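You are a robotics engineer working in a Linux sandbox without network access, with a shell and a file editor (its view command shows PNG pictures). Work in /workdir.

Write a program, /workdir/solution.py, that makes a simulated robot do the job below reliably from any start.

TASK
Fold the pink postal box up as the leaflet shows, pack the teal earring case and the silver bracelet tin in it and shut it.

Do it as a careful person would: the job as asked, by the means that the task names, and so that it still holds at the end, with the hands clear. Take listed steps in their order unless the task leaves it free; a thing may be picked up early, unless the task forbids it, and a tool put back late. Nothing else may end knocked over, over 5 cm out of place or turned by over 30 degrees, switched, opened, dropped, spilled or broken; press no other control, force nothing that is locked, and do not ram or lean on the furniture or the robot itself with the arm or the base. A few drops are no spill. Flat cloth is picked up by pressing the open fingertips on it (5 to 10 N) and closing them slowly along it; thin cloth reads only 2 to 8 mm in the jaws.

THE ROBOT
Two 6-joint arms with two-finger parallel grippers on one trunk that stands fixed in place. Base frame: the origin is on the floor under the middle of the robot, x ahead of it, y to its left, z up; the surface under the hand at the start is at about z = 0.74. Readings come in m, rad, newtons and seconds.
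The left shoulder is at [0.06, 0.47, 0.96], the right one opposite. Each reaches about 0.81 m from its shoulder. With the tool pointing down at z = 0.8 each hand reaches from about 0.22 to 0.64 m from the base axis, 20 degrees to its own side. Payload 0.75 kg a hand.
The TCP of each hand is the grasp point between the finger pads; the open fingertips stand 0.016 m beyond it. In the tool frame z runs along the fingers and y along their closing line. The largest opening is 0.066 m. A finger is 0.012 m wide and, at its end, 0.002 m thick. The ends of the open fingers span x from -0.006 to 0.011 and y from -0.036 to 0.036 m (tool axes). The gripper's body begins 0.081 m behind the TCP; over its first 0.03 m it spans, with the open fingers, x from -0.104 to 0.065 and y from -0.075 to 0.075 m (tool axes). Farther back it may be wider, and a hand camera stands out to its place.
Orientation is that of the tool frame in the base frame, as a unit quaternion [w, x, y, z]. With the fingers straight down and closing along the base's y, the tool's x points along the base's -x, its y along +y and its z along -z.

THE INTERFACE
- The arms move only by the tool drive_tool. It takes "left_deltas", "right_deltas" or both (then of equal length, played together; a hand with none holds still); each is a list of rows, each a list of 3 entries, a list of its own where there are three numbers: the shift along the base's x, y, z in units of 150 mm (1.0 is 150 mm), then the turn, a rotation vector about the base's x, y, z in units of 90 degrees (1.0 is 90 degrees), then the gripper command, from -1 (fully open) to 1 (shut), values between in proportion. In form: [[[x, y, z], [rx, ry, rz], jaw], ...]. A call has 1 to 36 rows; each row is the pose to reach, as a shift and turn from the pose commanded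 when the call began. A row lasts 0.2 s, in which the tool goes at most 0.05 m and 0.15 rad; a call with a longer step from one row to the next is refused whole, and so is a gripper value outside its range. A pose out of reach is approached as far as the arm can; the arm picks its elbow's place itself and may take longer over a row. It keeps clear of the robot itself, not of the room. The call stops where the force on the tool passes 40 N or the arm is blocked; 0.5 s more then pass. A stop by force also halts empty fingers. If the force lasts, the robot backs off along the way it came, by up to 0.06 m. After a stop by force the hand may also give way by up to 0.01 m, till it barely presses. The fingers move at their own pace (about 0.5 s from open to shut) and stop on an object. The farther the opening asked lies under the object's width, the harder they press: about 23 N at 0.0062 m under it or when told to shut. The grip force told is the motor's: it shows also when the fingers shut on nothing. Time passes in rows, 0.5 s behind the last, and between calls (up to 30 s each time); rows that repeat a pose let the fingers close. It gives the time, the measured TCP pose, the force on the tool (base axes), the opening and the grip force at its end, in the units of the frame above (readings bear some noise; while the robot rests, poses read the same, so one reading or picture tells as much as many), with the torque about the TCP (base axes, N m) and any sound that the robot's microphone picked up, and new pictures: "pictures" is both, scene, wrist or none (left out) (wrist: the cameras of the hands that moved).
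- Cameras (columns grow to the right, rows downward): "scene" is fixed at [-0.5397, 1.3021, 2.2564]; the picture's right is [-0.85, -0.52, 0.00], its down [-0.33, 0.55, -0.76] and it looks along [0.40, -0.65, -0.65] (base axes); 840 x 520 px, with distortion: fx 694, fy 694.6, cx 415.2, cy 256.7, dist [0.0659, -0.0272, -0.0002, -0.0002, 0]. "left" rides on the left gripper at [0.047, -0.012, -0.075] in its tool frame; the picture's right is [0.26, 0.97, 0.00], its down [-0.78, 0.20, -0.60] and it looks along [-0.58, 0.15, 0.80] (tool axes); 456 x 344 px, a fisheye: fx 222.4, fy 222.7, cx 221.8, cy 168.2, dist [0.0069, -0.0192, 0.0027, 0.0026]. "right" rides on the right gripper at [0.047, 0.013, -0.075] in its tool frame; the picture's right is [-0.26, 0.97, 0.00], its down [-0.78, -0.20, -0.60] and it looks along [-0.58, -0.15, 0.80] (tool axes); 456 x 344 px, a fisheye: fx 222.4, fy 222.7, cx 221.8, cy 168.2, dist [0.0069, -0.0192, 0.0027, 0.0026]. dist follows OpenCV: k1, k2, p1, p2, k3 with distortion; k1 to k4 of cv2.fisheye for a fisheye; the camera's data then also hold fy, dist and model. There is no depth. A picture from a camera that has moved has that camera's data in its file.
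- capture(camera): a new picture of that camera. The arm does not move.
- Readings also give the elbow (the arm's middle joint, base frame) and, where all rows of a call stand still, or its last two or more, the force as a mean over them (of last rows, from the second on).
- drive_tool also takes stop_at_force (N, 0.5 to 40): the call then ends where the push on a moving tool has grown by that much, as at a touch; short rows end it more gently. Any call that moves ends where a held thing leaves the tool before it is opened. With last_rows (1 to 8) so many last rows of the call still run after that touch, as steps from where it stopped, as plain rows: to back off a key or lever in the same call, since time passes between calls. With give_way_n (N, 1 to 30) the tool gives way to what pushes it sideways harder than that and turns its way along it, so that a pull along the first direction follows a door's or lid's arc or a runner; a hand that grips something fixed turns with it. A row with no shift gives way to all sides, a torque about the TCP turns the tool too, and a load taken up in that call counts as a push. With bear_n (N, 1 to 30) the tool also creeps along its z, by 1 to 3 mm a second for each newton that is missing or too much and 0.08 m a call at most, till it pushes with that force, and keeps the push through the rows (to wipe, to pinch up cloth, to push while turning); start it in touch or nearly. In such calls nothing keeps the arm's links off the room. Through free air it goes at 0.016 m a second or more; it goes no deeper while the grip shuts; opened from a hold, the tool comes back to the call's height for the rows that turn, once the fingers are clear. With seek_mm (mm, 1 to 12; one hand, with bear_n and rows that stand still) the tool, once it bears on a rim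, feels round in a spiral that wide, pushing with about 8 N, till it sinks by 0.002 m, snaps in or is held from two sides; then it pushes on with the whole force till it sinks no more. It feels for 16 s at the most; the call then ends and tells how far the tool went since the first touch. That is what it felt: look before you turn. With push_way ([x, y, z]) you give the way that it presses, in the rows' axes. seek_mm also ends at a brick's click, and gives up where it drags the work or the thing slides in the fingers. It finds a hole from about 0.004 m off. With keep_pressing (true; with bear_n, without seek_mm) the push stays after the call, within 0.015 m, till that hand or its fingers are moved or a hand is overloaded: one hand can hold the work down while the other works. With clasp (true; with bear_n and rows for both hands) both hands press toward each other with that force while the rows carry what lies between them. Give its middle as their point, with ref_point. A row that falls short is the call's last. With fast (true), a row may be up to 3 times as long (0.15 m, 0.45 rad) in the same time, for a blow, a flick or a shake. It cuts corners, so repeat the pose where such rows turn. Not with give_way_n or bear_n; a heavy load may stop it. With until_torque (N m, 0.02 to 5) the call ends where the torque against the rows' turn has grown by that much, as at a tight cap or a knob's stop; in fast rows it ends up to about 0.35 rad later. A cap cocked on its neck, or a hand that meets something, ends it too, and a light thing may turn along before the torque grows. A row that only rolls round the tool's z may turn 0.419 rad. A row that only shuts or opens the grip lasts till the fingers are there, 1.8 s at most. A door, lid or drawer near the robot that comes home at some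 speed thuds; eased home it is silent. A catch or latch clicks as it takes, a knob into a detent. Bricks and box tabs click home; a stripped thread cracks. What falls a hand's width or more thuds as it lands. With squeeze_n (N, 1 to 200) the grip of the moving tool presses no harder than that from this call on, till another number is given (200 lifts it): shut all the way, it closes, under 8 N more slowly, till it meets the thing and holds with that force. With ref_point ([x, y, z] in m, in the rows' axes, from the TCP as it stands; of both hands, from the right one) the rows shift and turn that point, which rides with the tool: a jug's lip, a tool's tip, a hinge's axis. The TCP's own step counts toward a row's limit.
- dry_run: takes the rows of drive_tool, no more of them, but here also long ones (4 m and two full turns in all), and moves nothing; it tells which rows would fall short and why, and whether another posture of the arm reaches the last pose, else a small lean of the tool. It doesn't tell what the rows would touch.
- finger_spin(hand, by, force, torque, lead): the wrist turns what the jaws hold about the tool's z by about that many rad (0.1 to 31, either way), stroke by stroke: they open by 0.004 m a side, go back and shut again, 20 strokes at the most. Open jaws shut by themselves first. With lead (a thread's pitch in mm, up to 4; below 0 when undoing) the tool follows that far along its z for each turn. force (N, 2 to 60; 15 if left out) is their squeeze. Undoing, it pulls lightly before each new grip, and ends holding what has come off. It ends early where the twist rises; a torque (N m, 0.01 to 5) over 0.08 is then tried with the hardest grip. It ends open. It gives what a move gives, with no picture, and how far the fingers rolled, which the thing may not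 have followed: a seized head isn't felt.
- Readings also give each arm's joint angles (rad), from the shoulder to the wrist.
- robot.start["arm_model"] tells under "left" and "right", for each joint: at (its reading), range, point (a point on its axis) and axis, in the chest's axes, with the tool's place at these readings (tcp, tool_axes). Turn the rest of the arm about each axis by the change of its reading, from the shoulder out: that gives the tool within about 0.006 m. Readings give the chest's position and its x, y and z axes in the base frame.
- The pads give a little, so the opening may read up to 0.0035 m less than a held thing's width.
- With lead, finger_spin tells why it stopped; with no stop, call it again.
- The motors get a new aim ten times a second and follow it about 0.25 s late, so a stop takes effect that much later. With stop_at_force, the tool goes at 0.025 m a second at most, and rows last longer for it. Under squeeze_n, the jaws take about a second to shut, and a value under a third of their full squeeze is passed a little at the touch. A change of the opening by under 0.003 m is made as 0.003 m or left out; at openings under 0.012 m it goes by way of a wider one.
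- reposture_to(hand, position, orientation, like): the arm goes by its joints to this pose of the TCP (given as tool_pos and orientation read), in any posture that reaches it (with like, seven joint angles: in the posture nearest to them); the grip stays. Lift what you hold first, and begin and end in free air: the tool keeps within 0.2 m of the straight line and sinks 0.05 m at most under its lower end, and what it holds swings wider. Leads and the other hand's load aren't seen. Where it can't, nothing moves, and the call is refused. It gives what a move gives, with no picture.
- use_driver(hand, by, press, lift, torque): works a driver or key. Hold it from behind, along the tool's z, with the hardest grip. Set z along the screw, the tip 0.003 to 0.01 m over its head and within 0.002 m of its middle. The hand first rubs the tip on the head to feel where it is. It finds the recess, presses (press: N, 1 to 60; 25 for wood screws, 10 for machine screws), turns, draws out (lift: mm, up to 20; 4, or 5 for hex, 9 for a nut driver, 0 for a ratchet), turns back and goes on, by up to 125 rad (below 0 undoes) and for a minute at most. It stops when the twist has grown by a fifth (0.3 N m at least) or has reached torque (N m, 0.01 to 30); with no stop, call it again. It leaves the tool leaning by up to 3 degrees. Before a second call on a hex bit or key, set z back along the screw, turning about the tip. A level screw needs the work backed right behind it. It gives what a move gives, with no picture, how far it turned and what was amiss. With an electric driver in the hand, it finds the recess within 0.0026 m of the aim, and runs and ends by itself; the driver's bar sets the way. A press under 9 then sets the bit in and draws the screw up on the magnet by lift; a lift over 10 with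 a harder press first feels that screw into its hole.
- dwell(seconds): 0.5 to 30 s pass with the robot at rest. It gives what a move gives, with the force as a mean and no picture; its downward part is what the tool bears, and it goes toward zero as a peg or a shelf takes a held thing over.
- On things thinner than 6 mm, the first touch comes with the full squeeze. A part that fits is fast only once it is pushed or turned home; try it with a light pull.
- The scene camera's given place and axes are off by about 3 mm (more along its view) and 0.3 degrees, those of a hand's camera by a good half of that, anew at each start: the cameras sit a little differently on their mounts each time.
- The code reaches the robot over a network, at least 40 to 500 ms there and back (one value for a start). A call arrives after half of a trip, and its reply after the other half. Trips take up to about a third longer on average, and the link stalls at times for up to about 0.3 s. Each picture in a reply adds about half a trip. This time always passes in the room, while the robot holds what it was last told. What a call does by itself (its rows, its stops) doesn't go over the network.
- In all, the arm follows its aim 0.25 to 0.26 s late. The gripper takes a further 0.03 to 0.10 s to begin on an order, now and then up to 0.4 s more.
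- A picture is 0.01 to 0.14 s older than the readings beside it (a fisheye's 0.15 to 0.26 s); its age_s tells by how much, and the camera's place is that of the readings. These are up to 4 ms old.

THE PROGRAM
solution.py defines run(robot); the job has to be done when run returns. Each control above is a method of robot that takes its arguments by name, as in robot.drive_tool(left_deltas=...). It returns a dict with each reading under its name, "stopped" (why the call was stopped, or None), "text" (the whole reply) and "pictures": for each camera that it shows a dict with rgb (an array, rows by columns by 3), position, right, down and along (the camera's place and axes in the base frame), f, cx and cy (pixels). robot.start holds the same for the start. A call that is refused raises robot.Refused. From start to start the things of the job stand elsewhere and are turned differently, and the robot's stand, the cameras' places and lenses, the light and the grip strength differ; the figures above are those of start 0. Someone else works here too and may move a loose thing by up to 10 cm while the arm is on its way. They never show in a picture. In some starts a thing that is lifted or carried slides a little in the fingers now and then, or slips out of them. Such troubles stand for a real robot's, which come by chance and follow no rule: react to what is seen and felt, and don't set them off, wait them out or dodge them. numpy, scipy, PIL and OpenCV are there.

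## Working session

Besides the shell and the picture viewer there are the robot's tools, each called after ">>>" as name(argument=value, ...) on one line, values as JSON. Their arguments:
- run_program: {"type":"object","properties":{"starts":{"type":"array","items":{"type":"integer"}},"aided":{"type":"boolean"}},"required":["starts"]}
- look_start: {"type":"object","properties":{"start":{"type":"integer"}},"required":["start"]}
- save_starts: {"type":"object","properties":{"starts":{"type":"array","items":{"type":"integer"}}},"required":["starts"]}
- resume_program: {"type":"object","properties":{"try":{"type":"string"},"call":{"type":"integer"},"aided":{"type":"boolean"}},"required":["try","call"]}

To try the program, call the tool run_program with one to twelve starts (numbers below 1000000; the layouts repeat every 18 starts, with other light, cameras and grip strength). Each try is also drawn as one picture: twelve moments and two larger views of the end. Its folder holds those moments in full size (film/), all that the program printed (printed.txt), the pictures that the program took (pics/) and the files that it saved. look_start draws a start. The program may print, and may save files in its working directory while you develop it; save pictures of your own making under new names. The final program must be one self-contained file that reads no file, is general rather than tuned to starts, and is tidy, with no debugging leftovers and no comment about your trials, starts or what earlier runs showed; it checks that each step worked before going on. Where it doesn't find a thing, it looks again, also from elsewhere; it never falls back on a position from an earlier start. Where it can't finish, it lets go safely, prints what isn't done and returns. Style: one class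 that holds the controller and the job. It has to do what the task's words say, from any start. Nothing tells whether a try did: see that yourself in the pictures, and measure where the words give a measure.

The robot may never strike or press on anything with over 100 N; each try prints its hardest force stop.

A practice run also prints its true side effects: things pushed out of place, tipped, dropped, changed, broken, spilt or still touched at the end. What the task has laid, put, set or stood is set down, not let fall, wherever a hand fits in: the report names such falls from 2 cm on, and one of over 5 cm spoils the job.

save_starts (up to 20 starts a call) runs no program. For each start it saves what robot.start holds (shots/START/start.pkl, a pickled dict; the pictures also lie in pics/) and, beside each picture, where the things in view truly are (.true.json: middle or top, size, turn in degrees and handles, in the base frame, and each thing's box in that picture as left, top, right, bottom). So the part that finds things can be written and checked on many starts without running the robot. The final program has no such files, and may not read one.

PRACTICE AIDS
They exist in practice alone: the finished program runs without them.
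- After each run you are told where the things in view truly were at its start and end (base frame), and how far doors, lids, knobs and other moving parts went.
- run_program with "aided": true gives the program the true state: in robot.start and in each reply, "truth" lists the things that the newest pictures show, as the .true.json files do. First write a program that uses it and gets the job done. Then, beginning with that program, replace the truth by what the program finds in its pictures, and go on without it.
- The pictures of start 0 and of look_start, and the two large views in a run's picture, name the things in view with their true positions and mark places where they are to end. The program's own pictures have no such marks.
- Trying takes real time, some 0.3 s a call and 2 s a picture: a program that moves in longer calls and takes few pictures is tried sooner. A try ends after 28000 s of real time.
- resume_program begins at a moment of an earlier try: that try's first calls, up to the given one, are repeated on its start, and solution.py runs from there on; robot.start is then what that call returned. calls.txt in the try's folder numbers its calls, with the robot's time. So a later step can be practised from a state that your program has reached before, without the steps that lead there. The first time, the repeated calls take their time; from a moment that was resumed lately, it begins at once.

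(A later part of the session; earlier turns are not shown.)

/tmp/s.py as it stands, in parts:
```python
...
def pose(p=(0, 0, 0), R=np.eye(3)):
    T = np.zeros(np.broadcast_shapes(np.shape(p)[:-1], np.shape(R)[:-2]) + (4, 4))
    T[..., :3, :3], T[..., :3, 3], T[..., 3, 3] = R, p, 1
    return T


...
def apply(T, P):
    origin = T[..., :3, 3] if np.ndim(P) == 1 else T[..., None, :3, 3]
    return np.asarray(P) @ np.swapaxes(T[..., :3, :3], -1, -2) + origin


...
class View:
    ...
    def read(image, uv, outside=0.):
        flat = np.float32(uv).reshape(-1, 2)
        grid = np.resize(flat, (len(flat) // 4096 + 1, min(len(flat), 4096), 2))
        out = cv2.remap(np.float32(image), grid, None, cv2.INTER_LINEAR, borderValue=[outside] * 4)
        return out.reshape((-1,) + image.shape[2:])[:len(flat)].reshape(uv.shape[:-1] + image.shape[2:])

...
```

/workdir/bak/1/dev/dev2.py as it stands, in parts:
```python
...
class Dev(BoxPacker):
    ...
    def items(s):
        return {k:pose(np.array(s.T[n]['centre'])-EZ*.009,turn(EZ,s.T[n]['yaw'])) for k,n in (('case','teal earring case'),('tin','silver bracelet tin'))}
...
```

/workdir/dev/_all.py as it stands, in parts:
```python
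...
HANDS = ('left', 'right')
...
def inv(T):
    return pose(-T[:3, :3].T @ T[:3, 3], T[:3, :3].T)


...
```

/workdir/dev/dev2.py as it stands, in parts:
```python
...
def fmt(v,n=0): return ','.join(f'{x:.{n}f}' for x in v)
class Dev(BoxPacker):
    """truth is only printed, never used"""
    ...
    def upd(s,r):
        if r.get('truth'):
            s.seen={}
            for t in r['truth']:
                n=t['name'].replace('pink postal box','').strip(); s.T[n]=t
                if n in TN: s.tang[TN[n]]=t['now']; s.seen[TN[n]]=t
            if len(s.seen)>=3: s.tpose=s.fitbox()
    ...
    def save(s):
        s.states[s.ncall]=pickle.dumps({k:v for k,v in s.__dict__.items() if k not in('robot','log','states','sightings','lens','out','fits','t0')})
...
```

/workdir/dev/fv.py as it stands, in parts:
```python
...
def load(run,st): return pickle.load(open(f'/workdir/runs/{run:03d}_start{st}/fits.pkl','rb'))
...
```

>>> run_program(starts=[2023,2026,2030], aided=true)

```text
start 2023: the program ran to its end; ended at 1661 s after 521 calls; force stops 0; side effects: none; picture: runs/123_start2023/film.png
truly, at the start (base frame, m): pink postal box middle [0.384, 0.035, 0.741], turned 152.0 degrees; teal earring case middle [0.444, -0.356, 0.757], turned 113.0 degrees; pink postal box inside top [0.383, 0.034, 0.743], turned 152.0 degrees; silver bracelet tin middle [0.358, -0.382, 0.757], turned 107.0 degrees; pink postal box right back ear middle [0.241, 0.012, 0.741], turned to 0.0 degrees (shut 90.0, open 0.0); pink postal box back wall middle [0.341, -0.045, 0.741], turned to -0.0 degrees (shut 90.0, open 0.0); pink postal box right lid wing middle [0.209, -0.074, 0.741], turned to 0.0 degrees (shut 90.0, open 0.0); pink postal box lid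 middle [0.301, -0.12, 0.741], turned to -0.0 degrees (shut 90.0, open 0.0); pink postal box right side middle [0.282, 0.09, 0.741], turned to -0.0 degrees (shut 90.0, open 0.0); grey order pad middle [0.401, -0.369, 0.744], turned 107.0 degrees; pink postal box lid flap middle [0.263, -0.192, 0.741], turned to -0.0 degrees (shut 90.0, open 0.0); pink postal box left back ear middle [0.444, -0.097, 0.741], turned to 0.0 degrees (shut 90.0, open 0.0); pink postal box right front ear middle [0.323, 0.167, 0.741], turned to -0.0 degrees (shut 90.0, open 0.0); pink postal box left lid wing middle [0.39, -0.171, 0.741], turned to 0.0 degrees (shut 90.0, open 0.0); pink postal box front wall middle [0.427, 0.115, 0.741], turned to -0.0 degrees (shut 90.0, open 0.0); pink postal box left side middle [0.486, -0.02, 0.741], turned to -0.0 degrees (shut 90.0, open 0.0)
truly, at the end (base frame, m): pink postal box middle [0.347, -0.089, 0.741], turned -34.0 degrees; pink postal box inside top [0.348, -0.088, 0.743], turned -34.0 degrees; grey order pad middle [0.401, -0.369, 0.744], turned 107.0 degrees; pink postal box wall top middle [0.314, -0.138, 0.8], turned to 85.1 degrees (shut 90.0, open 0.0); pink postal box front wall middle [0.312, -0.141, 0.771], turned to 89.5 degrees (shut 90.0, open 0.0); pink postal box inner wall middle [0.316, -0.135, 0.771], turned to 94.2 degrees (shut 90.0, open 0.0); pink postal box right side middle [0.418, -0.138, 0.771], turned to 89.9 degrees (shut 90.0, open 0.0); pink postal box lid middle [0.351, -0.084, 0.796], turned to 95.2 degrees (shut 90.0, open 0.0)
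truly, parts that move: pink postal box right back ear turns from 90 (shut) to 0 (open) degrees: 0 at the start, -39 to 152.5 on the way, 89.5 at the end; pink postal box back wall turns from 90 (shut) to 0 (open) degrees: -0 at the start, -0.6 to 90.5 on the way, 88 at the end; pink postal box right lid wing turns from 90 (shut) to 0 (open) degrees: 0 at the start, 0 to 171.7 on the way, 98.5 at the end; pink postal box lid turns from 90 (shut) to 0 (open) degrees: -0 at the start, -0.3 to 95.4 on the way, 95.2 at the end; pink postal box right side turns from 90 (shut) to 0 (open) degrees: -0 at the start, -0 to 149.6 on the way, 89.9 at the end; pink postal box lid flap turns from 90 (shut) to 0 (open) degrees: -0 at the start, -0 to 108.3 on the way, 84.6 at the end; pink postal box left back ear turns from 90 (shut) to 0 (open) degrees: 0 at the start, -72.2 to 154.8 on the way, 89.5 at the end; pink postal box right front ear turns from 90 (shut) to 0 (open) degrees: -0 at the start, -30.8 to 153.8 on the way, 89.6 at the end
The box is folded, packed and shut.

start 2026: the program ran to its end; ended at 1838 s after 598 calls; force stops 0; side effects: none; picture: runs/123_start2026/film.png
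truly, at the start (base frame, m): pink postal box middle [0.374, 0.208, 0.741], turned -169.0 degrees; teal earring case middle [0.648, -0.132, 0.757], turned 81.0 degrees; pink postal box inside top [0.374, 0.207, 0.743], turned -169.0 degrees; silver bracelet tin middle [0.562, -0.108, 0.757], turned 75.0 degrees; pink postal box front wall middle [0.356, 0.297, 0.741], turned to -0.0 degrees (shut 90.0, open 0.0); pink postal box wall top middle [0.35, 0.329, 0.741], turned to -0.0 degrees (shut 90.0, open 0.0); pink postal box inner wall middle [0.343, 0.36, 0.741], turned to -0.0 degrees (shut 90.0, open 0.0); pink postal box left front ear middle [0.47, 0.317, 0.741], turned to -0.0 degrees (shut 90.0, open 0.0); pink postal box right front ear middle [0.243, 0.271, 0.741], turned to -0.0 degrees (shut 90.0, open 0.0); pink postal box left side middle [0.487, 0.231, 0.741], turned to -0.0 degrees (shut 90.0, open 0.0); pink postal box right side middle [0.26, 0.185, 0.741], turned to -0.0 degrees (shut 90.0, open 0.0); pink postal box back wall middle [0.392, 0.119, 0.741], turned to -0.0 degrees (shut 90.0, open 0.0); pink postal box left back ear middle [0.504, 0.145, 0.741], turned to 0.0 degrees (shut 90.0, open 0.0); pink postal box right back ear middle [0.278, 0.1, 0.741], turned to 0.0 degrees (shut 90.0, open 0.0); leaflet middle [0.628, 0.37, 0.873], turned -62.0 degrees; pink postal box lid middle [0.408, 0.035, 0.741], turned to -0.0 degrees (shut 90.0, open 0.0)
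truly, at the end (base frame, m): leaflet middle [0.628, 0.37, 0.873], turned -62.0 degrees
truly, parts that move: pink postal box front wall turns from 90 (shut) to 0 (open) degrees: -0 at the start, -0.1 to 90.5 on the way, 89.5 at the end; pink postal box wall top turns from 90 (shut) to 0 (open) degrees: -0 at the start, -0 to 97.9 on the way, 87.8 at the end; pink postal box inner wall turns from 90 (shut) to 0 (open) degrees: -0 at the start, -1.2 to 110.2 on the way, 91.5 at the end; pink postal box left front ear turns from 90 (shut) to 0 (open) degrees: -0 at the start, -52.3 to 151.6 on the way, 89.6 at the end; pink postal box right front ear turns from 90 (shut) to 0 (open) degrees: -0 at the start, -63.5 to 154.6 on the way, 89.6 at the end; pink postal box left side turns from 90 (shut) to 0 (open) degrees: -0 at the start, -0 to 153.3 on the way, 90.1 at the end; pink postal box right side turns from 90 (shut) to 0 (open) degrees: -0 at the start, -0 to 156.7 on the way, 90.9 at the end; pink postal box back wall turns from 90 (shut) to 0 (open) degrees: -0 at the start, -0.8 to 90.7 on the way, 88 at the end
shutting the lid: the lid does not come over
The box is folded, packed and shut.

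start 2030: the program ran to its end; ended at 1587 s after 501 calls; force stops 0; side effects: none; picture: runs/123_start2030/film.png
truly, at the start (base frame, m): pink postal box middle [0.341, 0.102, 0.741], turned -156.0 degrees; teal earring case middle [0.666, -0.165, 0.757], turned 180.0 degrees; pink postal box inside top [0.342, 0.101, 0.743], turned -156.0 degrees; silver bracelet tin middle [0.656, -0.255, 0.757], turned 174.0 degrees; pink postal box front wall middle [0.303, 0.185, 0.741], turned to -0.0 degrees (shut 90.0, open 0.0); pink postal box wall top middle [0.29, 0.214, 0.741], turned to -0.0 degrees (shut 90.0, open 0.0); pink postal box back wall middle [0.378, 0.02, 0.741], turned to -0.0 degrees (shut 90.0, open 0.0); pink postal box left side middle [0.446, 0.15, 0.741], turned to -0.0 degrees (shut 90.0, open 0.0); pink postal box right side middle [0.236, 0.054, 0.741], turned to -0.0 degrees (shut 90.0, open 0.0); pink postal box left front ear middle [0.41, 0.23, 0.741], turned to -0.0 degrees (shut 90.0, open 0.0); pink postal box right front ear middle [0.199, 0.134, 0.741], turned to -0.0 degrees (shut 90.0, open 0.0); pink postal box inner wall middle [0.277, 0.243, 0.741], turned to -0.0 degrees (shut 90.0, open 0.0); pink postal box left back ear middle [0.482, 0.07, 0.741], turned to 0.0 degrees (shut 90.0, open 0.0); pink postal box right back ear middle [0.272, -0.025, 0.741], turned to 0.0 degrees (shut 90.0, open 0.0); pink postal box lid middle [0.414, -0.058, 0.741], turned to -0.0 degrees (shut 90.0, open 0.0); pink postal box left lid wing middle [0.509, -0.018, 0.741], turned to 0.0 degrees (shut 90.0, open 0.0)
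truly, at the end (base frame, m): pink postal box inside top [0.405, -0.012, 0.743], turned 13.0 degrees; leaflet middle [0.572, 0.36, 0.873], turned -41.0 degrees
truly, parts that move: pink postal box front wall turns from 90 (shut) to 0 (open) degrees: -0 at the start, -0.1 to 90.5 on the way, 89.5 at the end; pink postal box wall top turns from 90 (shut) to 0 (open) degrees: -0 at the start, -0 to 98.5 on the way, 88.9 at the end; pink postal box back wall turns from 90 (shut) to 0 (open) degrees: -0 at the start, -0.7 to 90.5 on the way, 88 at the end; pink postal box left side turns from 90 (shut) to 0 (open) degrees: -0 at the start, -0 to 159.1 on the way, 89.8 at the end; pink postal box right side turns from 90 (shut) to 0 (open) degrees: -0 at the start, -0 to 150.1 on the way, 89.8 at the end; pink postal box left front ear turns from 90 (shut) to 0 (open) degrees: -0 at the start, -71.2 to 152.5 on the way, 89.6 at the end; pink postal box right front ear turns from 90 (shut) to 0 (open) degrees: -0 at the start, -40.6 to 153.2 on the way, 89.6 at the end; pink postal box inner wall turns from 90 (shut) to 0 (open) degrees: -0 at the start, -0 to 110.2 on the way, 90.4 at the end
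The box is folded, packed and shut.
```

```bash
cd /workdir; sed -n 60,200p dev/dev2.py | cut -c1-220; cat > solution.py <<'E'
import sys; sys.path.insert(0,'/workdir/dev')
from dev2 import *
from PIL import Image
def run(robot):
    s=Dev(robot); r=robot.start
    for c in ('scene','left','right'):
        q=robot.capture(camera=c); s.upd(q)
    print({k:round(v) for k,v in s.tang.items()})
    B=s.tpose
    for h in HANDS:
        T=pose(np.array(r[h+'_tool_pos']),Rotation.from_quat(np.roll(r[h+'_orientation'],-1)).as_matrix()); T=inv(B)@T
        print(h,'tip',fmt(apply(T,TIP_MIDDLE)*1e3),'z',fmt(T[:3,2],1),'x',fmt(T[:3,0],1),'F',fmt(B[:3,:3].T@r[h+'_contact_force']),'w',r[h+'_grip_width'])
E
```

```text
        for e in s.log[1:]: e[2].pop('pictures',None); e[2].pop('truth',None)
        s.states['lens']={h:s.pack_view(v) for h,v in s.lens.items()}
        pickle.dump((s.log,s.mount),open('log.pkl','wb')); pickle.dump(s.states,open('states.pkl','wb')); pickle.dump(s.fits,open('fits.pkl','wb'))
    def perr(s,B):
        if s.tpose is None: return ''
        d=gap(inv(s.tpose)@B,np.eye(4)); return f'{fmt(d[:3]*1e3)},{np.degrees(d[5]):.1f}'
    def note(s,what,*a):
        n=f'#{s.ncall}'
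        if what=='step': s.save(); s.p(f'== {a[0]} {n} t={s.now["t"]:.0f} real={time.time()-s.t0:.0f}')
        elif what=='plan': s.p(f'plan {a[0].hand} {a[0].cost:.1f} at {fmt(s.box[:2,3],2)},{np.degrees(heading(s.box))%360:.0f}')
        elif what=='stroke': s.p(f'  stroke {fmt(a[0])} hold {fmt(apply(a[1],EZ*TIP)[:2]*1e3)} z {fmt(a[1][:3,2],1)}')
        elif what=='slide': s.p(f'slide {n} {a[0].hand} {a[0].cost:.1f} by {fmt(a[1][:2],2)},{np.degrees(a[1][2]):.0f}')
        elif what=='route':
            if a[0]>1.5: s.p(f'  route {n} cost {a[0]:.1f} lack {fmt(a[1]*1e3)}')
        elif what=='sight': s.p(f'  sight {a[0].hand[0]} {a[1].share:.2f} {a[1].count}'); s.fits.append(dict(what=what,n=s.ncall,views=[s.pack_view(a[0])],fit=a[1]._asdict(),tpose=s.tpose,tang=dict(s.tang)))
        elif what=='still': s.p('still',np.array(a[0])*1e3,''.join(a[1]))
        elif what=='calib': s.p(f'calib {n} rms {np.sqrt(np.mean(a[0]**2)):.2f} box {s.perr(s.box)}',*[h[0]+' '+fmt(np.degrees(s.calib[h][:6]),1) for h in HANDS])
        elif what=='marks': s.p(f'pad {fmt(a[0][:2,3],3)} {a[1]:.2f} leaflet {fmt(a[2][:2,3],3)},{np.degrees(heading(a[2])):.0f} {a[3]:.2f}')
        elif what in('look','inspect'):
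            V,f=a; B=V[0].T@inv(f.cameras[0])@f.box if what=='look' else f.box
            ang=' '.join(f'{AB.get(k,k)}={v:.0f}'+(f'({s.tang[k]:.0f})' if k in s.tang else '')+('!' if abs(v-s.tang.get(k,v))>4 else '') for k,v in f.angles.items() if k in s.loose or what=='inspect' and abs(v-s.tang.ge
            s.p(f'  {what} {n} {V[0].hand[0] if what=="look" else ""} sh {f.share:.2f} n {f.count} err {s.perr(B)} {ang}')
            s.fits.append(dict(what=what,n=s.ncall,views=[s.pack_view(v) for v in V],fit=f._asdict(),tpose=s.tpose,tang=dict(s.tang),box=s.box,angles=dict(s.angles),loose=dict(s.loose)))
        elif what=='locate':
            t=s.T.get({'earring case':'teal earring case','bracelet tin':'silver bracelet tin'}[a[0]])
            s.p(f'  locate {n} {a[0][-4:]} {a[3]:.2f} at {fmt(a[2][:2,3],3)}',f"err {fmt((a[2][:2,3]-t['centre'][:2])*1e3)},{(np.degrees(heading(a[2]))-t['yaw']+45)%90-45:.0f}" if t else '')
            s.fits.append(dict(what=what,n=s.ncall,name=a[0],views=[s.pack_view(a[1])],T=a[2],contrast=a[3],truth=t))
        else: s.p(what,n,*a)
    def recover(s):
        import traceback; s.p('RECOVER',s.ncall,sys.exc_info()[1],[x.name for x in traceback.extract_tb(sys.exc_info()[2])[1:]]); super().recover()
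    def show(s,label,h=None,y=0,cam=None):
        if s.quiet is True or s.quiet and label not in s.quiet or s.tpose is None: return
        for c in (cam or h or 'scene').split(): s.call('capture',camera=c)
        b=s.T.get('',{})
        txt=f"    {label:6s}#{s.ncall} box {s.perr(s.box)}"+(f" t{b['tilt']}" if b.get('tilt') else '')+' '+' '.join(f'{AB.get(k,k)}={v:.0f}' for k,v in s.tang.items() if abs(v-s.shown.get(k,0))>.8)
        s.shown.update({k:v for k,v in s.tang.items() if abs(v-s.shown.get(k,0))>.8})
        if h:
            T=inv(s.tpose)@s.tool(h); x=(4.5-5.5*np.tanh(8*T[2,0]))*MM
            txt+=f" | {h[0]} {fmt(apply(T,[x,y,TIP])*1000,1)} F {fmt(s.box[:3,:3].T@s.now[h+'_contact_force'])} w{s.now[h+'_grip_width']*1000:.0f}"
        s.p(txt)
    def work(s):
        super().work(); s.save(); s.p('END',s.ncall,'t',s.now['t'],'real',round(time.time()-s.t0))
    def go(s,first=0,last=99,tries=5):
        for k,step in enumerate(s.steps()):
            if first<=k<=last: s.stepno=k; s.achieve(*step,tries=tries)
        s.save(); s.p('END',s.ncall,'t',s.now['t'],'real',round(time.time()-s.t0))
def main(robot,f):
    s=Dev(robot)
    try: f(s)
    except Stuck as e:
        import traceback; s.p('STUCK',s.ncall,e,[(x.name,x.lineno) for x in traceback.extract_tb(e.__traceback__)[2:]]); print('STUCK',e)
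    finally: s.dump()
_back=Dev.back
def _b(s,*a):
    _back(s,*a); s.blocks.setdefault('pad',(s.pad,np.r_[-.054,-.094,-.02],np.r_[.054,.094,-.005]))
Dev.back=_b
def _b2(s,run,call,start=None):
    _b(s,run,call,start)
    import re
    d=glob.glob(f'/workdir/runs/{run:03d}_start'+('*' if start is None else str(start)))[0]
    line=([l for l in open(d+'/detail.txt') if l.startswith('desk')] or [''])[-1]
    if line and ('wall',1) not in s.blocks:
        v=[float(x) for x in re.findall(r'-?\d+\.?\d*',line.split(' ',2)[2])]; desk=flat_pose(v[0],v[1],np.radians(v[2]))
        for k in (-1,1): s.blocks['wall',k]=desk@pose(k*(DESK[1]/2+1.015)*EY),-np.ones(3),np.ones(3)
Dev.back=_b2
```

>>> resume_program(try="122_start2026", call=244, aided=true)

```text
start 2026: the program ran to its end; ended at 854 s after 3 calls; force stops 0; side effects: post box is still touched; post box inner is still touched; picture: runs/124_start2026/film.png
truly, at the start (base frame, m): pink postal box middle [0.374, 0.208, 0.741], turned -169.0 degrees; teal earring case middle [0.648, -0.132, 0.757], turned 81.0 degrees; pink postal box inside top [0.374, 0.207, 0.743], turned -169.0 degrees; silver bracelet tin middle [0.562, -0.108, 0.757], turned 75.0 degrees; pink postal box front wall middle [0.356, 0.297, 0.741], turned to -0.0 degrees (shut 90.0, open 0.0); pink postal box wall top middle [0.35, 0.329, 0.741], turned to -0.0 degrees (shut 90.0, open 0.0); pink postal box inner wall middle [0.343, 0.36, 0.741], turned to -0.0 degrees (shut 90.0, open 0.0); pink postal box left front ear middle [0.47, 0.317, 0.741], turned to -0.0 degrees (shut 90.0, open 0.0); pink postal box right front ear middle [0.243, 0.271, 0.741], turned to -0.0 degrees (shut 90.0, open 0.0); pink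 postal box left side middle [0.487, 0.231, 0.741], turned to -0.0 degrees (shut 90.0, open 0.0); pink postal box right side middle [0.26, 0.185, 0.741], turned to -0.0 degrees (shut 90.0, open 0.0); pink postal box back wall middle [0.392, 0.119, 0.741], turned to -0.0 degrees (shut 90.0, open 0.0); pink postal box left back ear middle [0.504, 0.145, 0.741], turned to 0.0 degrees (shut 90.0, open 0.0); pink postal box right back ear middle [0.278, 0.1, 0.741], turned to 0.0 degrees (shut 90.0, open 0.0); leaflet middle [0.628, 0.37, 0.873], turned -62.0 degrees; pink postal box lid middle [0.408, 0.035, 0.741], turned to -0.0 degrees (shut 90.0, open 0.0)
truly, at the end (base frame, m): pink postal box middle [0.415, -0.006, 0.741], turned 166.0 degrees; teal earring case middle [0.648, -0.132, 0.757], turned 81.0 degrees; pink postal box inside top [0.414, -0.008, 0.743], turned 166.0 degrees; silver bracelet tin middle [0.562, -0.108, 0.757], turned 75.0 degrees; pink postal box wall top middle [0.429, 0.052, 0.8], turned to 78.8 degrees (shut 90.0, open 0.0); pink postal box left front ear middle [0.483, 0.036, 0.77], turned to 89.8 degrees (shut 90.0, open 0.0); pink postal box inner wall middle [0.422, 0.021, 0.8], turned to 14.8 degrees (shut 90.0, open 0.0); pink postal box back wall middle [0.392, -0.094, 0.742], turned to 0.3 degrees (shut 90.0, open 0.0); pink postal box front wall middle [0.43, 0.054, 0.771], turned to 88.2 degrees (shut 90.0, open 0.0); pink postal box left back ear middle [0.454, -0.077, 0.769], turned to 88.2 degrees (shut 90.0, open 0.0); pink postal box right back ear middle [0.344, -0.048, 0.771], turned to 90.5 degrees (shut 90.0, open 0.0); pink postal box left side middle [0.497, -0.027, 0.771], turned to 91.9 degrees (shut 90.0,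 open 0.0); pink postal box right side middle [0.33, 0.016, 0.771], turned to 88.5 degrees (shut 90.0, open 0.0); pink postal box lid middle [0.371, -0.177, 0.742], turned to -0.3 degrees (shut 90.0, open 0.0); pink postal box right lid wing middle [0.271, -0.154, 0.742], turned to 0.1 degrees (shut 90.0, open 0.0); pink postal box left lid wing middle [0.47, -0.205, 0.742], turned to 0.4 degrees (shut 90.0, open 0.0)
truly, parts that move: pink postal box front wall turns from 90 (shut) to 0 (open) degrees: -0 at the start, -0.1 to 90.4 on the way, 88.2 at the end; pink postal box wall top turns from 90 (shut) to 0 (open) degrees: -0 at the start, -0 to 80.5 on the way, 78.8 at the end; pink postal box inner wall turns from 90 (shut) to 0 (open) degrees: -0 at the start, -0 to 17.1 on the way, 14.8 at the end; pink postal box left front ear turns from 90 (shut) to 0 (open) degrees: -0 at the start, -73.2 to 153.8 on the way, 89.8 at the end; pink postal box right front ear turns from 90 (shut) to 0 (open) degrees: -0 at the start, -50.7 to 155.7 on the way, 90.8 at the end; pink postal box left side turns from 90 (shut) to 0 (open) degrees: -0 at the start, -0 to 159.4 on the way, 91.9 at the end; pink postal box right side turns from 90 (shut) to 0 (open) degrees: -0 at the start, -0 to 152.8 on the way, 88.5 at the end; pink postal box back wall turns from 90 (shut) to 0 (open) degrees: -0 at the start, -0.4 to 0.3 on the way, 0.3 at the end
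{'top': 79, 'front ear-': 90, 'inner': 15, 'back': 0, 'front': 88, 'back ear-': 88, 'back ear+': 90, 'side-': 92, 'side+': 88, 'front ear+': 91, 'lid': 0, 'wing+': 0, 'wing-': 0, 'flap': 0}
left tip -41,-54,68 z -0.0,0.4,-0.9 x 1.0,0.1,0.0 F 15,-12,20 w 0.0289
right tip 7,26,5 z 0.1,-0.7,-0.7 x -0.2,0.7,-0.7 F -1,-2,20 w 0.0
```

```bash
cd /workdir; ls runs/124_start2026/pics runs/124_start2026/film; python3 - <<'E'
from PIL import Image
import glob
fs=sorted(glob.glob('/workdir/runs/124_start2026/pics/*.png'))
L=[f for f in fs if 'left' in f][-1]; R=[f for f in fs if 'right' in f][-1]
im=Image.new('RGB',(1368,516))
for i,f in enumerate((L,R)): im.paste(Image.open(f).resize((684,516)),(684*i,0))
im.save('/workdir/pics/viz.png')
E
```

```text
runs/124_start2026/film:
00_0s.png
01_34s.png
02_74s.png
03_104s.png
04_145s.png
05_184s.png
06_273s.png
07_340s.png
08_431s.png
09_549s.png
10_745s.png
11_854s.png

runs/124_start2026/pics:
291_scene.json
291_scene.png
292_left.json
292_left.png
293_right.json
293_right.png
```

View /workdir/pics/viz.png

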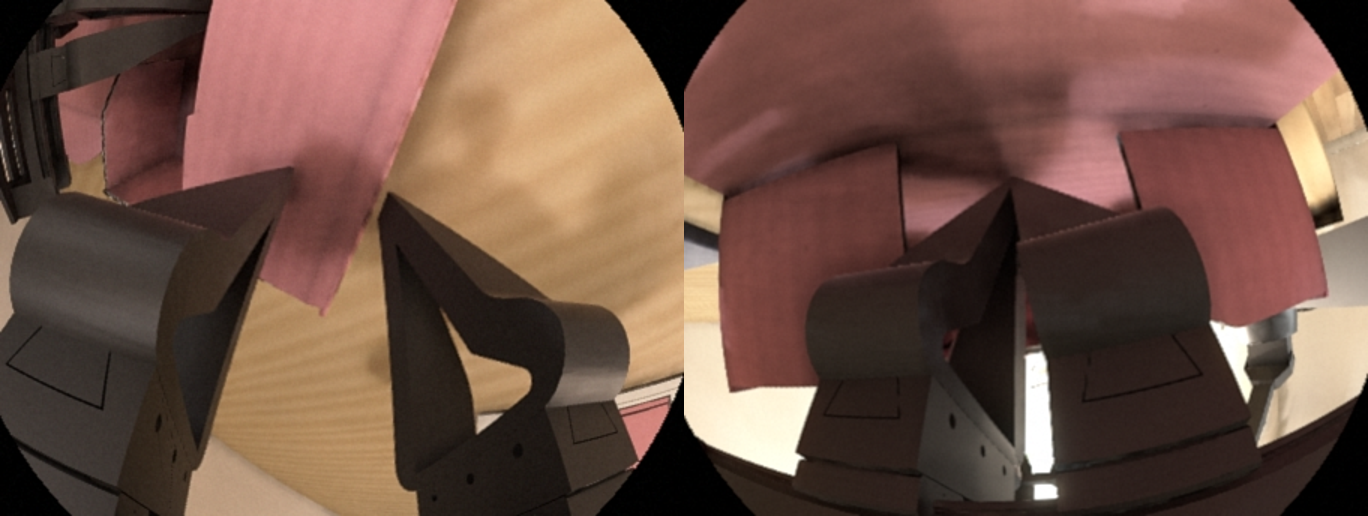

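```bash
cd /workdir; cat > dev/rl.py <<'E'
"""side angles before the roll against the forces in it"""
from dev2 import *
import re
rows=[]
for f in sorted(sum([glob.glob(f'/workdir/runs/{int(r):03d}_start*') for r in sys.argv[1:]],[])):
    if not os.path.exists(f+'/log.pkl'): continue
    L,_=pickle.load(open(f+'/log.pkl','rb')); D=open(f+'/detail.txt').read()
    E={e[3]['n']:e for e in L[1:]}
    m=re.search(r'== locking the inner wall #(\d+)',D); ear=re.search(r'== turning an ear in #(\d+)',D)
    if not m or not ear: continue
    n=int(m[1]); t0=E[int(ear[1])][3]['tang']; t=E[n][3]['tang']
    k=[i for i in range(n,max(E)) if E[i][3]['tang']['front']>80 and 'left_tool_pos' in E[i][2]]
    if not k: continue
    h=max(HANDS,key=lambda h:E[k[0]][2][h+'_grip_width'])
    F=[]
    for i in range(k[0],k[0]+12):
        if i not in E: break
        r=E[i][2]
        if 'left_tool_pos' not in r or E[i][0]!='drive_tool': break
        if r[h+'_grip_width']<.02: break
        F.append(r[h+'_contact_force'][2])
    rows.append((max(t['side+'],t['side-']),f"{f[14:]:15s} {h[0]} first {t0['side+']:.0f},{t0['side-']:.0f} roll {t['side+']:.0f},{t['side-']:.0f} ears {t['front ear+']:.0f},{t['front ear-']:.0f} set {t['top']:.0f},{t['inner']:.0f} Fz max {max(F):.0f} locks {D.count('== locking')}"))
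for _,r in sorted(rows): print(r)
E
cd dev; python3 rl.py 101 102 103 104 105 106 107 108 109 110 111 112 113 121 123
```

```text
113_start203    l first 86,87 roll 87,88 ears 88,89 set 19,5 Fz max 12 locks 1
101_start48     l first 87,86 roll 88,88 ears 89,89 set 14,4 Fz max 11 locks 1
102_start59     l first 87,87 roll 88,88 ears 88,89 set 12,3 Fz max 13 locks 1
112_start213    l first 88,87 roll 84,88 ears 90,87 set 13,4 Fz max 14 locks 1
112_start211    l first 86,87 roll 87,88 ears 88,88 set 18,2 Fz max 14 locks 1
112_start200    l first 87,87 roll 88,88 ears 88,90 set 13,3 Fz max 14 locks 1
121_start1033   l first 88,88 roll 86,88 ears 88,87 set 8,5 Fz max 14 locks 1
101_start53     r first 86,89 roll 87,89 ears 89,89 set 15,3 Fz max 10 locks 1
106_start84     l first 86,88 roll 88,89 ears 89,88 set 13,4 Fz max 8 locks 1
102_start69     l first 89,87 roll 89,89 ears 90,88 set 15,4 Fz max 4 locks 1
121_start1038   l first 89,88 roll 89,89 ears 90,87 set 8,9 Fz max 11 locks 1
106_start74     l first 88,88 roll 89,89 ears 85,88 set 19,2 Fz max 15 locks 1
121_start1027   l first 89,86 roll 89,87 ears 88,89 set 2,24 Fz max 9 locks 1
101_start52     r first 89,90 roll 89,89 ears 90,88 set 14,3 Fz max 12 locks 1
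113_start205    r first 90,89 roll 89,89 ears 88,89 set 6,1 Fz max 12 locks 1
102_start55     l first 90,86 roll 90,87 ears 86,87 set 8,12 Fz max 4 locks 1
102_start61     r first 88,90 roll 88,90 ears 90,90 set 7,14 Fz max 5 locks 1
102_start67     l first 88,88 roll 88,90 ears 89,88 set 21,2 Fz max 15 locks 1
106_start87     l first 89,88 roll 89,90 ears 89,87 set 17,1 Fz max 15 locks 1
112_start209    r first 87,89 roll 88,90 ears 88,88 set 5,16 Fz max 9 locks 1
106_start72     l first 87,89 roll 88,90 ears 88,90 set 17,3 Fz max 14 locks 1
113_start226    r first 89,88 roll 90,90 ears 88,90 set 12,1 Fz max 14 locks 1
121_start1030   r first 89,89 roll 90,88 ears 89,89 set 3,10 Fz max 9 locks 1
112_start204    r first 87,89 roll 87,90 ears 89,89 set 5,10 Fz max 11 locks 1
113_start206    r first 88,88 roll 87,90 ears 87,90 set 15,4 Fz max 19 locks 1
102_start54     l first 88,89 roll 87,90 ears 88,89 set 6,17 Fz max 5 locks 1
106_start70     l first 88,89 roll 89,90 ears 88,89 set 18,0 Fz max 13 locks 1
121_start1035   r first 89,90 roll 89,90 ears 89,89 set 14,3 Fz max 13 locks 1
101_start44     l first 87,89 roll 88,90 ears 87,89 set 13,3 Fz max 16 locks 1
112_start210    r first 86,89 roll 88,90 ears 89,89 set 18,9 Fz max 11 locks 1
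113_start227    r first 88,90 roll 89,91 ears 89,90 set 12,6 Fz max 11 locks 1
123_start2026   r first 89,89 roll 89,91 ears 89,87 set 15,2 Fz max 14 locks 1
102_start57     r first 86,88 roll 87,91 ears 90,88 set 17,2 Fz max 11 locks 1
112_start214    r first 90,90 roll 91,90 ears 89,88 set 14,4 Fz max 14 locks 1
113_start231    l first 89,81 roll 89,91 ears 90,89 set 12,1 Fz max 15 locks 1
101_start42     r first 88,90 roll 89,91 ears 89,88 set 7,14 Fz max 12 locks 2
102_start65     r first 88,89 roll 88,91 ears 89,89 set 4,18 Fz max 27 locks 2
106_start71     r first 86,89 roll 87,91 ears 89,90 set 3,20 Fz max 12 locks 1
113_start201    l first 86,90 roll 87,91 ears 89,87 set 11,3 Fz max 16 locks 1
113_start220    r first 88,90 roll 89,91 ears 90,89 set 7,5 Fz max 15 locks 1
101_start46     l first 89,89 roll 90,91 ears 89,88 set 13,3 Fz max 19 locks 1
112_start198    l first 88,89 roll 89,91 ears 88,91 set 17,2 Fz max 19 locks 2
106_start83     r first 88,89 roll 89,91 ears 89,89 set 8,6 Fz max 13 locks 1
113_start233    r first 90,89 roll 91,91 ears 90,90 set 2,18 Fz max 10 locks 1
121_start1039   l first 87,89 roll 88,91 ears 89,88 set 10,3 Fz max 15 locks 1
123_start2023   r first 89,92 roll 89,91 ears 89,89 set 6,18 Fz max 12 locks 1
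102_start63     l first 87,90 roll 88,91 ears 90,89 set 17,2 Fz max 14 locks 1
121_start1036   r first 88,89 roll 90,92 ears 88,87 set 13,1 Fz max 13 locks 1
113_start207    r first 89,91 roll 90,92 ears 90,91 set 2,22 Fz max 10 locks 1
121_start1041   l first 89,89 roll 89,92 ears 89,88 set 14,4 Fz max 12 locks 2
101_start40     r first 90,89 roll 88,92 ears 89,89 set 1,32 Fz max 12 locks 1
112_start215    l first 88,89 roll 89,92 ears 88,88 set 15,2 Fz max 21 locks 1
106_start82     l first 88,90 roll 89,92 ears 90,88 set 5,17 Fz max 11 locks 1
112_start208    r first 89,89 roll 89,92 ears 89,87 set 22,5 Fz max 11 locks 1
121_start1043   r first 88,89 roll 88,92 ears 90,89 set 2,19 Fz max 11 locks 1
101_start50     l first 87,89 roll 88,92 ears 88,88 set 6,13 Fz max 12 locks 1
102_start56     l first 87,93 roll 85,92 ears 79,88 set 5,15 Fz max 17 locks 1
106_start58     l first 87,89 roll 88,92 ears 90,88 set 18,1 Fz max 15 locks 1
106_start85     l first 89,89 roll 89,92 ears 88,88 set 4,21 Fz max 8 locks 3
106_start86     r first 89,89 roll 90,92 ears 88,89 set 14,2 Fz max 18 locks 1
112_start202    l first 87,89 roll 88,92 ears 89,88 set 16,2 Fz max 18 locks 1
112_start212    l first 87,93 roll 88,92 ears 87,88 set 5,19 Fz max 10 locks 1
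113_start199    l first 91,88 roll 92,91 ears 88,86 set 5,14 Fz max 11 locks 1
113_start229    l first 87,90 roll 86,92 ears 89,89 set 13,4 Fz max 13 locks 1
121_start1018   r first 87,90 roll 89,92 ears 89,90 set 15,4 Fz max 12 locks 1
121_start1029   r first 88,89 roll 88,92 ears 90,88 set 18,3 Fz max 16 locks 1
121_start1037   l first 88,89 roll 89,92 ears 89,88 set 7,7 Fz max 14 locks 1
123_start2030   r first 86,93 roll 87,92 ears 89,89 set 15,5 Fz max 13 locks 1
```

>>> resume_program(try="122_start2030", call=245, aided=true)

```text
start 2030: the program ran to its end; ended at 850 s after 3 calls; force stops 0; side effects: post box is still touched; post box front is still touched; post box inner is still touched; picture: runs/125_start2030/film.png
truly, at the start (base frame, m): pink postal box middle [0.341, 0.102, 0.741], turned -156.0 degrees; teal earring case middle [0.666, -0.165, 0.757], turned 180.0 degrees; pink postal box inside top [0.342, 0.101, 0.743], turned -156.0 degrees; silver bracelet tin middle [0.656, -0.255, 0.757], turned 174.0 degrees; pink postal box front wall middle [0.303, 0.185, 0.741], turned to -0.0 degrees (shut 90.0, open 0.0); pink postal box wall top middle [0.29, 0.214, 0.741], turned to -0.0 degrees (shut 90.0, open 0.0); pink postal box back wall middle [0.378, 0.02, 0.741], turned to -0.0 degrees (shut 90.0, open 0.0); pink postal box left side middle [0.446, 0.15, 0.741], turned to -0.0 degrees (shut 90.0, open 0.0); pink postal box right side middle [0.236, 0.054, 0.741], turned to -0.0 degrees (shut 90.0, open 0.0); pink postal box left front ear middle [0.41, 0.23, 0.741], turned to -0.0 degrees (shut 90.0, open 0.0); pink postal box right front ear middle [0.199, 0.134, 0.741], turned to -0.0 degrees (shut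 90.0, open 0.0); pink postal box inner wall middle [0.277, 0.243, 0.741], turned to -0.0 degrees (shut 90.0, open 0.0); pink postal box left back ear middle [0.482, 0.07, 0.741], turned to 0.0 degrees (shut 90.0, open 0.0); pink postal box right back ear middle [0.272, -0.025, 0.741], turned to 0.0 degrees (shut 90.0, open 0.0); pink postal box lid middle [0.414, -0.058, 0.741], turned to -0.0 degrees (shut 90.0, open 0.0); pink postal box left lid wing middle [0.509, -0.018, 0.741], turned to 0.0 degrees (shut 90.0, open 0.0)
truly, at the end (base frame, m): pink postal box middle [0.372, 0.038, 0.741], turned -152.0 degrees; teal earring case middle [0.666, -0.165, 0.757], turned 180.0 degrees; pink postal box inside top [0.373, 0.037, 0.743], turned -152.0 degrees; silver bracelet tin middle [0.656, -0.255, 0.757], turned 174.0 degrees; pink postal box wall top middle [0.344, 0.091, 0.803], turned to 18.4 degrees (shut 90.0, open 0.0); pink postal box inner wall middle [0.357, 0.067, 0.817], turned to 47.2 degrees (shut 90.0, open 0.0); pink postal box back wall middle [0.415, -0.042, 0.741], turned to 0.2 degrees (shut 90.0, open 0.0); pink postal box left front ear middle [0.395, 0.115, 0.77], turned to 93.1 degrees (shut 90.0, open 0.0); pink postal box left back ear middle [0.448, 0.015, 0.77], turned to 92.6 degrees (shut 90.0, open 0.0); pink postal box front wall middle [0.343, 0.093, 0.771], turned to 90.5 degrees (shut 90.0, open 0.0); pink postal box right back ear middle [0.349, -0.042, 0.771], turned to 85.5 degrees (shut 90.0, open 0.0); pink postal box left side middle [0.448, 0.079, 0.771], turned to 91.7 degrees (shut 90.0, open 0.0); pink postal box right side middle [0.295, -0.003, 0.771], turned to 88.1 degrees (shut 90.0, open 0.0); pink postal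 box right front ear middle [0.294, 0.061, 0.771], turned to 93.0 degrees (shut 90.0, open 0.0); pink postal box lid middle [0.455, -0.117, 0.742], turned to -0.1 degrees (shut 90.0, open 0.0); pink postal box left lid wing middle [0.547, -0.071, 0.742], turned to 0.3 degrees (shut 90.0, open 0.0)
truly, parts that move: pink postal box front wall turns from 90 (shut) to 0 (open) degrees: -0 at the start, -0.2 to 90.5 on the way, 90.5 at the end; pink postal box wall top turns from 90 (shut) to 0 (open) degrees: -0 at the start, -0.1 to 20.4 on the way, 18.4 at the end; pink postal box back wall turns from 90 (shut) to 0 (open) degrees: -0 at the start, -0.7 to 0.2 on the way, 0.2 at the end; pink postal box left side turns from 90 (shut) to 0 (open) degrees: -0 at the start, -0 to 159.3 on the way, 91.7 at the end; pink postal box right side turns from 90 (shut) to 0 (open) degrees: -0 at the start, -0 to 149.2 on the way, 88.1 at the end; pink postal box left front ear turns from 90 (shut) to 0 (open) degrees: -0 at the start, -72.1 to 153.9 on the way, 93.1 at the end; pink postal box right front ear turns from 90 (shut) to 0 (open) degrees: -0 at the start, -37.1 to 149.6 on the way, 93 at the end; pink postal box inner wall turns from 90 (shut) to 0 (open) degrees: -0 at the start, -0.1 to 48.6 on the way, 47.2 at the end
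{'top': 18, 'inner': 47, 'back': 0, 'front ear-': 93, 'back ear-': 93, 'front': 90, 'back ear+': 86, 'side-': 92, 'side+': 88, 'front ear+': 93, 'lid': 0, 'wing-': 0, 'wing+': 0, 'flap': 0}
left tip -31,-50,72 z 0.3,0.6,-0.7 x 0.9,-0.2,0.3 F 4,-14,23 w 0.0256
right tip -7,31,11 z -0.1,-0.6,-0.8 x -0.1,-0.8,0.6 F -3,-2,19 w 0.0
```

>>> resume_program(try="122_start2023", call=287, aided=true)

```text
start 2023: the program ran to its end; ended at 976 s after 3 calls; force stops 0; side effects: post box is still touched; post box front is still touched; post box inner is still touched; picture: runs/126_start2023/film.png
truly, at the start (base frame, m): pink postal box middle [0.384, 0.035, 0.741], turned 152.0 degrees; teal earring case middle [0.444, -0.356, 0.757], turned 113.0 degrees; pink postal box inside top [0.383, 0.034, 0.743], turned 152.0 degrees; silver bracelet tin middle [0.358, -0.382, 0.757], turned 107.0 degrees; pink postal box right back ear middle [0.241, 0.012, 0.741], turned to 0.0 degrees (shut 90.0, open 0.0); pink postal box back wall middle [0.341, -0.045, 0.741], turned to -0.0 degrees (shut 90.0, open 0.0); pink postal box right lid wing middle [0.209, -0.074, 0.741], turned to 0.0 degrees (shut 90.0, open 0.0); pink postal box lid middle [0.301, -0.12, 0.741], turned to -0.0 degrees (shut 90.0, open 0.0); pink postal box right side middle [0.282, 0.09, 0.741], turned to -0.0 degrees (shut 90.0, open 0.0); grey order pad middle [0.401, -0.369, 0.744], turned 107.0 degrees; pink postal box lid flap middle [0.263, -0.192, 0.741], turned to -0.0 degrees (shut 90.0, open 0.0); pink postal box left back ear middle [0.444, -0.097, 0.741], turned to 0.0 degrees (shut 90.0, open 0.0); pink postal box right front ear middle [0.323, 0.167, 0.741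], turned to -0.0 degrees (shut 90.0, open 0.0); pink postal box left lid wing middle [0.39, -0.171, 0.741], turned to 0.0 degrees (shut 90.0, open 0.0); pink postal box front wall middle [0.427, 0.115, 0.741], turned to -0.0 degrees (shut 90.0, open 0.0); pink postal box left side middle [0.486, -0.02, 0.741], turned to -0.0 degrees (shut 90.0, open 0.0)
truly, at the end (base frame, m): pink postal box middle [0.4, 0.065, 0.741], turned -169.0 degrees; teal earring case middle [0.444, -0.356, 0.757], turned 113.0 degrees; pink postal box inside top [0.4, 0.064, 0.743], turned -169.0 degrees; silver bracelet tin middle [0.358, -0.382, 0.757], turned 107.0 degrees; pink postal box wall top middle [0.389, 0.123, 0.802], turned to 45.9 degrees (shut 90.0, open 0.0); pink postal box inner wall middle [0.394, 0.096, 0.819], turned to 12.6 degrees (shut 90.0, open 0.0); pink postal box back wall middle [0.418, -0.024, 0.741], turned to 0.1 degrees (shut 90.0, open 0.0); pink postal box left front ear middle [0.444, 0.131, 0.77], turned to 94.7 degrees (shut 90.0, open 0.0); pink postal box left back ear middle [0.467, 0.019, 0.77], turned to 89.2 degrees (shut 90.0, open 0.0); pink postal box front wall middle [0.388, 0.125, 0.771], turned to 90.6 degrees (shut 90.0, open 0.0); pink postal box right back ear middle [0.354, -0.003, 0.772], turned to 90.5 degrees (shut 90.0, open 0.0); pink postal box left side middle [0.484, 0.082, 0.771], turned to 91.5 degrees (shut 90.0, open 0.0); pink postal box right side middle [0.314, 0.048, 0.771], turned to 87.8 degrees (shut 90.0, open 0.0); pink postal box right front ear middle [0.332, 0.109, 0.772], turned to 94.8 degrees (shut 90.0, open 0.0); pink postal box lid middle [0.434, -0.108, 0.742], turned to -0.1 degrees (shut 90.0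, open 0.0); pink postal box left lid wing middle [0.536, -0.09, 0.742], turned to 0.3 degrees (shut 90.0, open 0.0)
truly, parts that move: pink postal box right back ear turns from 90 (shut) to 0 (open) degrees: 0 at the start, -47.1 to 155.1 on the way, 90.5 at the end; pink postal box back wall turns from 90 (shut) to 0 (open) degrees: -0 at the start, -0 to 0.1 on the way, 0.1 at the end; pink postal box right lid wing turns from 90 (shut) to 0 (open) degrees: 0 at the start, 0 to 0.1 on the way, 0 at the end; pink postal box lid turns from 90 (shut) to 0 (open) degrees: -0 at the start, -0.1 to -0 on the way, -0.1 at the end; pink postal box right side turns from 90 (shut) to 0 (open) degrees: -0 at the start, -0 to 151.9 on the way, 87.8 at the end; pink postal box lid flap turns from 90 (shut) to 0 (open) degrees: -0 at the start, -0 to -0 on the way, 0 at the end; pink postal box left back ear turns from 90 (shut) to 0 (open) degrees: 0 at the start, -70.4 to 153.1 on the way, 89.2 at the end; pink postal box right front ear turns from 90 (shut) to 0 (open) degrees: -0 at the start, -44.3 to 156.1 on the way, 94.8 at the end
{'top': 46, 'inner': 13, 'back': 0, 'front ear-': 95, 'back ear-': 89, 'front': 91, 'back ear+': 90, 'side-': 92, 'side+': 88, 'front ear+': 95, 'lid': 0, 'wing-': 0, 'wing+': 0}
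left tip -30,-53,72 z 0.3,0.6,-0.7 x 0.9,-0.2,0.3 F 13,-14,31 w 0.0252
right tip -2,32,1 z -0.1,-0.5,-0.8 x -0.0,-0.8,0.5 F -4,-2,18 w 0.0
```

```bash
cd /workdir; sed -n '/^PANELS/,/^CREASES/p' src/a_head.py; sed -n '/^class Stroke/,$p' src/a_head.py
```

```text
PANELS = {
    'floor': (None, (0, -61.5), (0, 1), [(-86.5, -61.5), (86.5, -61.5), (86.5, 61.5), (-86.5, 61.5)]),
    'front': ('floor', (0, -61.5), (0, -1), [(86.5, -61.5), (-86.5, -61.5), (-86.5, -119.4), (86.5, -119.4)]),
    'top': ('front', (0, -119.4), (0, -1), [(83.5, -119.4), (-83.5, -119.4), (-83.5, -126.3), (83.5, -126.3)]),
    'inner': ('top', (0, -126.3), (0, -1), [(83.5, -126.3), (-83.5, -126.3), (-82, -182.5), (82, -182.5)]),
    'back': ('floor', (0, 61.5), (0, 1), [(-86.5, 61.5), (86.5, 61.5), (86.5, 119.5), (-86.5, 119.5)]),
    'lid': ('back', (0, 119.5), (0, 1), [(-82.3, 119.5), (82.3, 119.5), (82.3, 232.8), (-82.3, 232.8)]),
    'flap': ('lid', (0, 232.8), (0, 1), [(-78, 232.8), (78, 232.8), (66, 283), (-66, 283)]),
    **{name + mark: (parent + mark * (parent == 'side'), (s * x, y), (s * u, v), [(s * a, b) for a, b in outline][::s])
       for s, mark in ((1, '+'), (-1, '-')) for name, parent, (x, y), (u, v), outline in (
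           ('side', 'floor', (86.5, 0), (1, 0), [(86.5, -58.2), (144.5, -58.2), (144.5, 58.2), (86.5, 58.2)]),
           ('front ear', 'side', (116, -58.2), (0, -1),
            [(143, -58.2), (89, -58.2), (89, -117), (134, -117), (143, -103)]),
           ('back ear', 'side', (116, 58.2), (0, 1), [(89, 58.2), (143, 58.2), (143, 103), (134, 117), (89, 117)]),
           ('wing', 'lid', (82.3, 176.5), (1, 0),
            [(82.3, 125), (86, 126), (100, 134), (115, 151), (126, 174), (131, 195), (131, 210), (82.3, 229)]))}}
FLOOR_BACK = [(x, y, (y - 25) ** 2 / 400) for x in (-20, 0, 20) for y in (15, 25, 35)]
RIDGE = np.array([0, -.0555, .062])       # inner rim of the front wall's top
ROLL = 'front', 'top', 'inner'
ROLLED = dict.fromkeys((*ROLL, 'side+', 'side-', 'front ear+', 'front ear-'), 89.6)
SPRUNG = [dict(zip(ROLL, angles)) for angles in ((15, 40, 55), (35, 50, 70), (55, 65, 70))]


Fit = namedtuple('Fit', 'box angles cameras score share count info misfits')
Task = namedtuple('Task', 'paths costs widths picks hands coupling presses sweep', defaults=[HANDS, None, False, ()])
Item = namedtuple('Item', 'match least turn')
Load = namedtuple('Load', 'hand name source grip')
Plan = namedtuple('Plan', 'cost hand path others')
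SCORE = attrgetter('score')


class Stuck(Exception):
    """The job cannot go on."""


def unit(v):
    return np.asarray(v, float) / np.linalg.norm(v, axis=-1, keepdims=True)


def rot(v):
    v = np.asarray(v, float)
    return cv2.Rodrigues(v)[0] if v.ndim == 1 else Rotation.from_rotvec(v).as_matrix()


def turn(axis, degrees):
    return rot(np.multiply.outer(np.radians(degrees), axis))


def pose(p=(0, 0, 0), R=np.eye(3)):
    T = np.zeros(np.broadcast_shapes(np.shape(p)[:-1], np.shape(R)[:-2]) + (4, 4))
    T[..., :3, :3], T[..., :3, 3], T[..., 3, 3] = R, p, 1
    return T


def inv(T):
    return pose(-T[:3, :3].T @ T[:3, 3], T[:3, :3].T)


def apply(T, P):
    origin = T[..., :3, 3] if np.ndim(P) == 1 else T[..., None, :3, 3]
    return np.asarray(P) @ np.swapaxes(T[..., :3, :3], -1, -2) + origin


def nudge(x):
    return pose(x[:3], rot(x[3:]))


def gap(A, B):
    return np.r_[A[:3, 3] - B[:3, 3], Rotation.from_matrix(A[:3, :3] @ B[:3, :3].T).as_rotvec()]


def shifted(T, d):
    return pose(T[:3, 3] + d[:3], rot(d[3:]) @ T[:3, :3])


def raised(T, height):
    return pose(T[..., :3, 3] + EZ * height, T[..., :3, :3])


def heading(T):
    return np.arctan2(T[1, 0], T[0, 0])


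def slid(T, steps=np.zeros(3)):
    """The pose laid flat on the table and moved by steps of x, y and yaw."""
    return pose(steps * [1, 1, 0] + [*T[:2, 3], TABLE], rot((steps[..., 2:] + heading(T)) * EZ))


def by_tip(P, R, y=0.):
    """Tool pose that has the lower corner of the fingertip at tool y on the point P."""
    x = (4.5 - 5.5 * np.tanh(8 * R[..., 2, 0])) * MM
    return pose(P - R[..., 0] * x[..., None] - R[..., 1] * np.asarray(y)[..., None] - R[..., 2] * TIP, R)


def crease(name):
    """Frame of a panel in the flat blank: x out from its crease, y along it."""
    _, point, out, _ = PANELS[name]
    u = np.r_[out, 0.]
    return pose(np.r_[np.array(point) * MM, CARD / 2], np.column_stack([u, np.cross(EZ, u), EZ]))


NAMES = list(PANELS)
CREASES = {name: crease(name) for name in PANELS}
class Stroke:
    """The family of hand poses that work across one crease; 'pick' narrows it down to one.
    A leaning finger's flank is to stay within 'lane' mm of the middle."""

    def __init__(self, frame, stations, ramps, leans=range(-45, 46, 15), lane=np.inf):
        self.frame, self.pick, self.offset, self.ramp, self.width = frame, slice(None), np.zeros(2), 0., OPEN / MM
        self.grid = np.array(list(product(stations, ramps, leans, (1, -1))), float)
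        station, ramp, lean, _ = self.grid.T
        self.costs = ((ramp - ramps[0]) / 12) ** 2 + (lean / 45) ** 2 + ((station - np.mean(stations)) / 80) ** 2 \
            + (np.maximum(0, np.abs(station + 1.85 * lean) - lane) / 6) ** 2

    @property
    def y(self):
        return self.grid[self.pick, 3] * self.width * MM / 2

    def at(self, out, up, ramp=None, width=None, push=(0, 0), finger=1, depth=0.):
        """Way with the tip of the outer (1) or inner (-1) finger at a place, in mm from the crease."""
        (place, own, lean, flip), width = self.grid[self.pick].T, self.width if width is None else width
        R = turn(EY, own + (self.ramp if ramp is None else ramp)) @ turn(EZ, -90 * flip) @ DOWN @ turn(EY, -lean * flip)
        P = np.stack(np.broadcast_arrays(out + self.offset[0], place, up + self.offset[1]), -1) + depth * R[..., 2]
        T = self.frame @ by_tip(P * MM, R, finger * flip * width * MM / 2)
        return T, width * MM, self.frame[:3, :3] @ (push[0], 0, push[1])

    def arc(self, angle, radius, inward=0., along=0., lower=0.):
        """Way on a circle round the crease, with a push toward the crease and along the circle."""
        c, s = np.cos(np.radians(angle)), np.sin(np.radians(angle))
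        return self.at(radius * c, radius * s - lower, push=(-inward * c - along * s, -inward * s + along * c))
```

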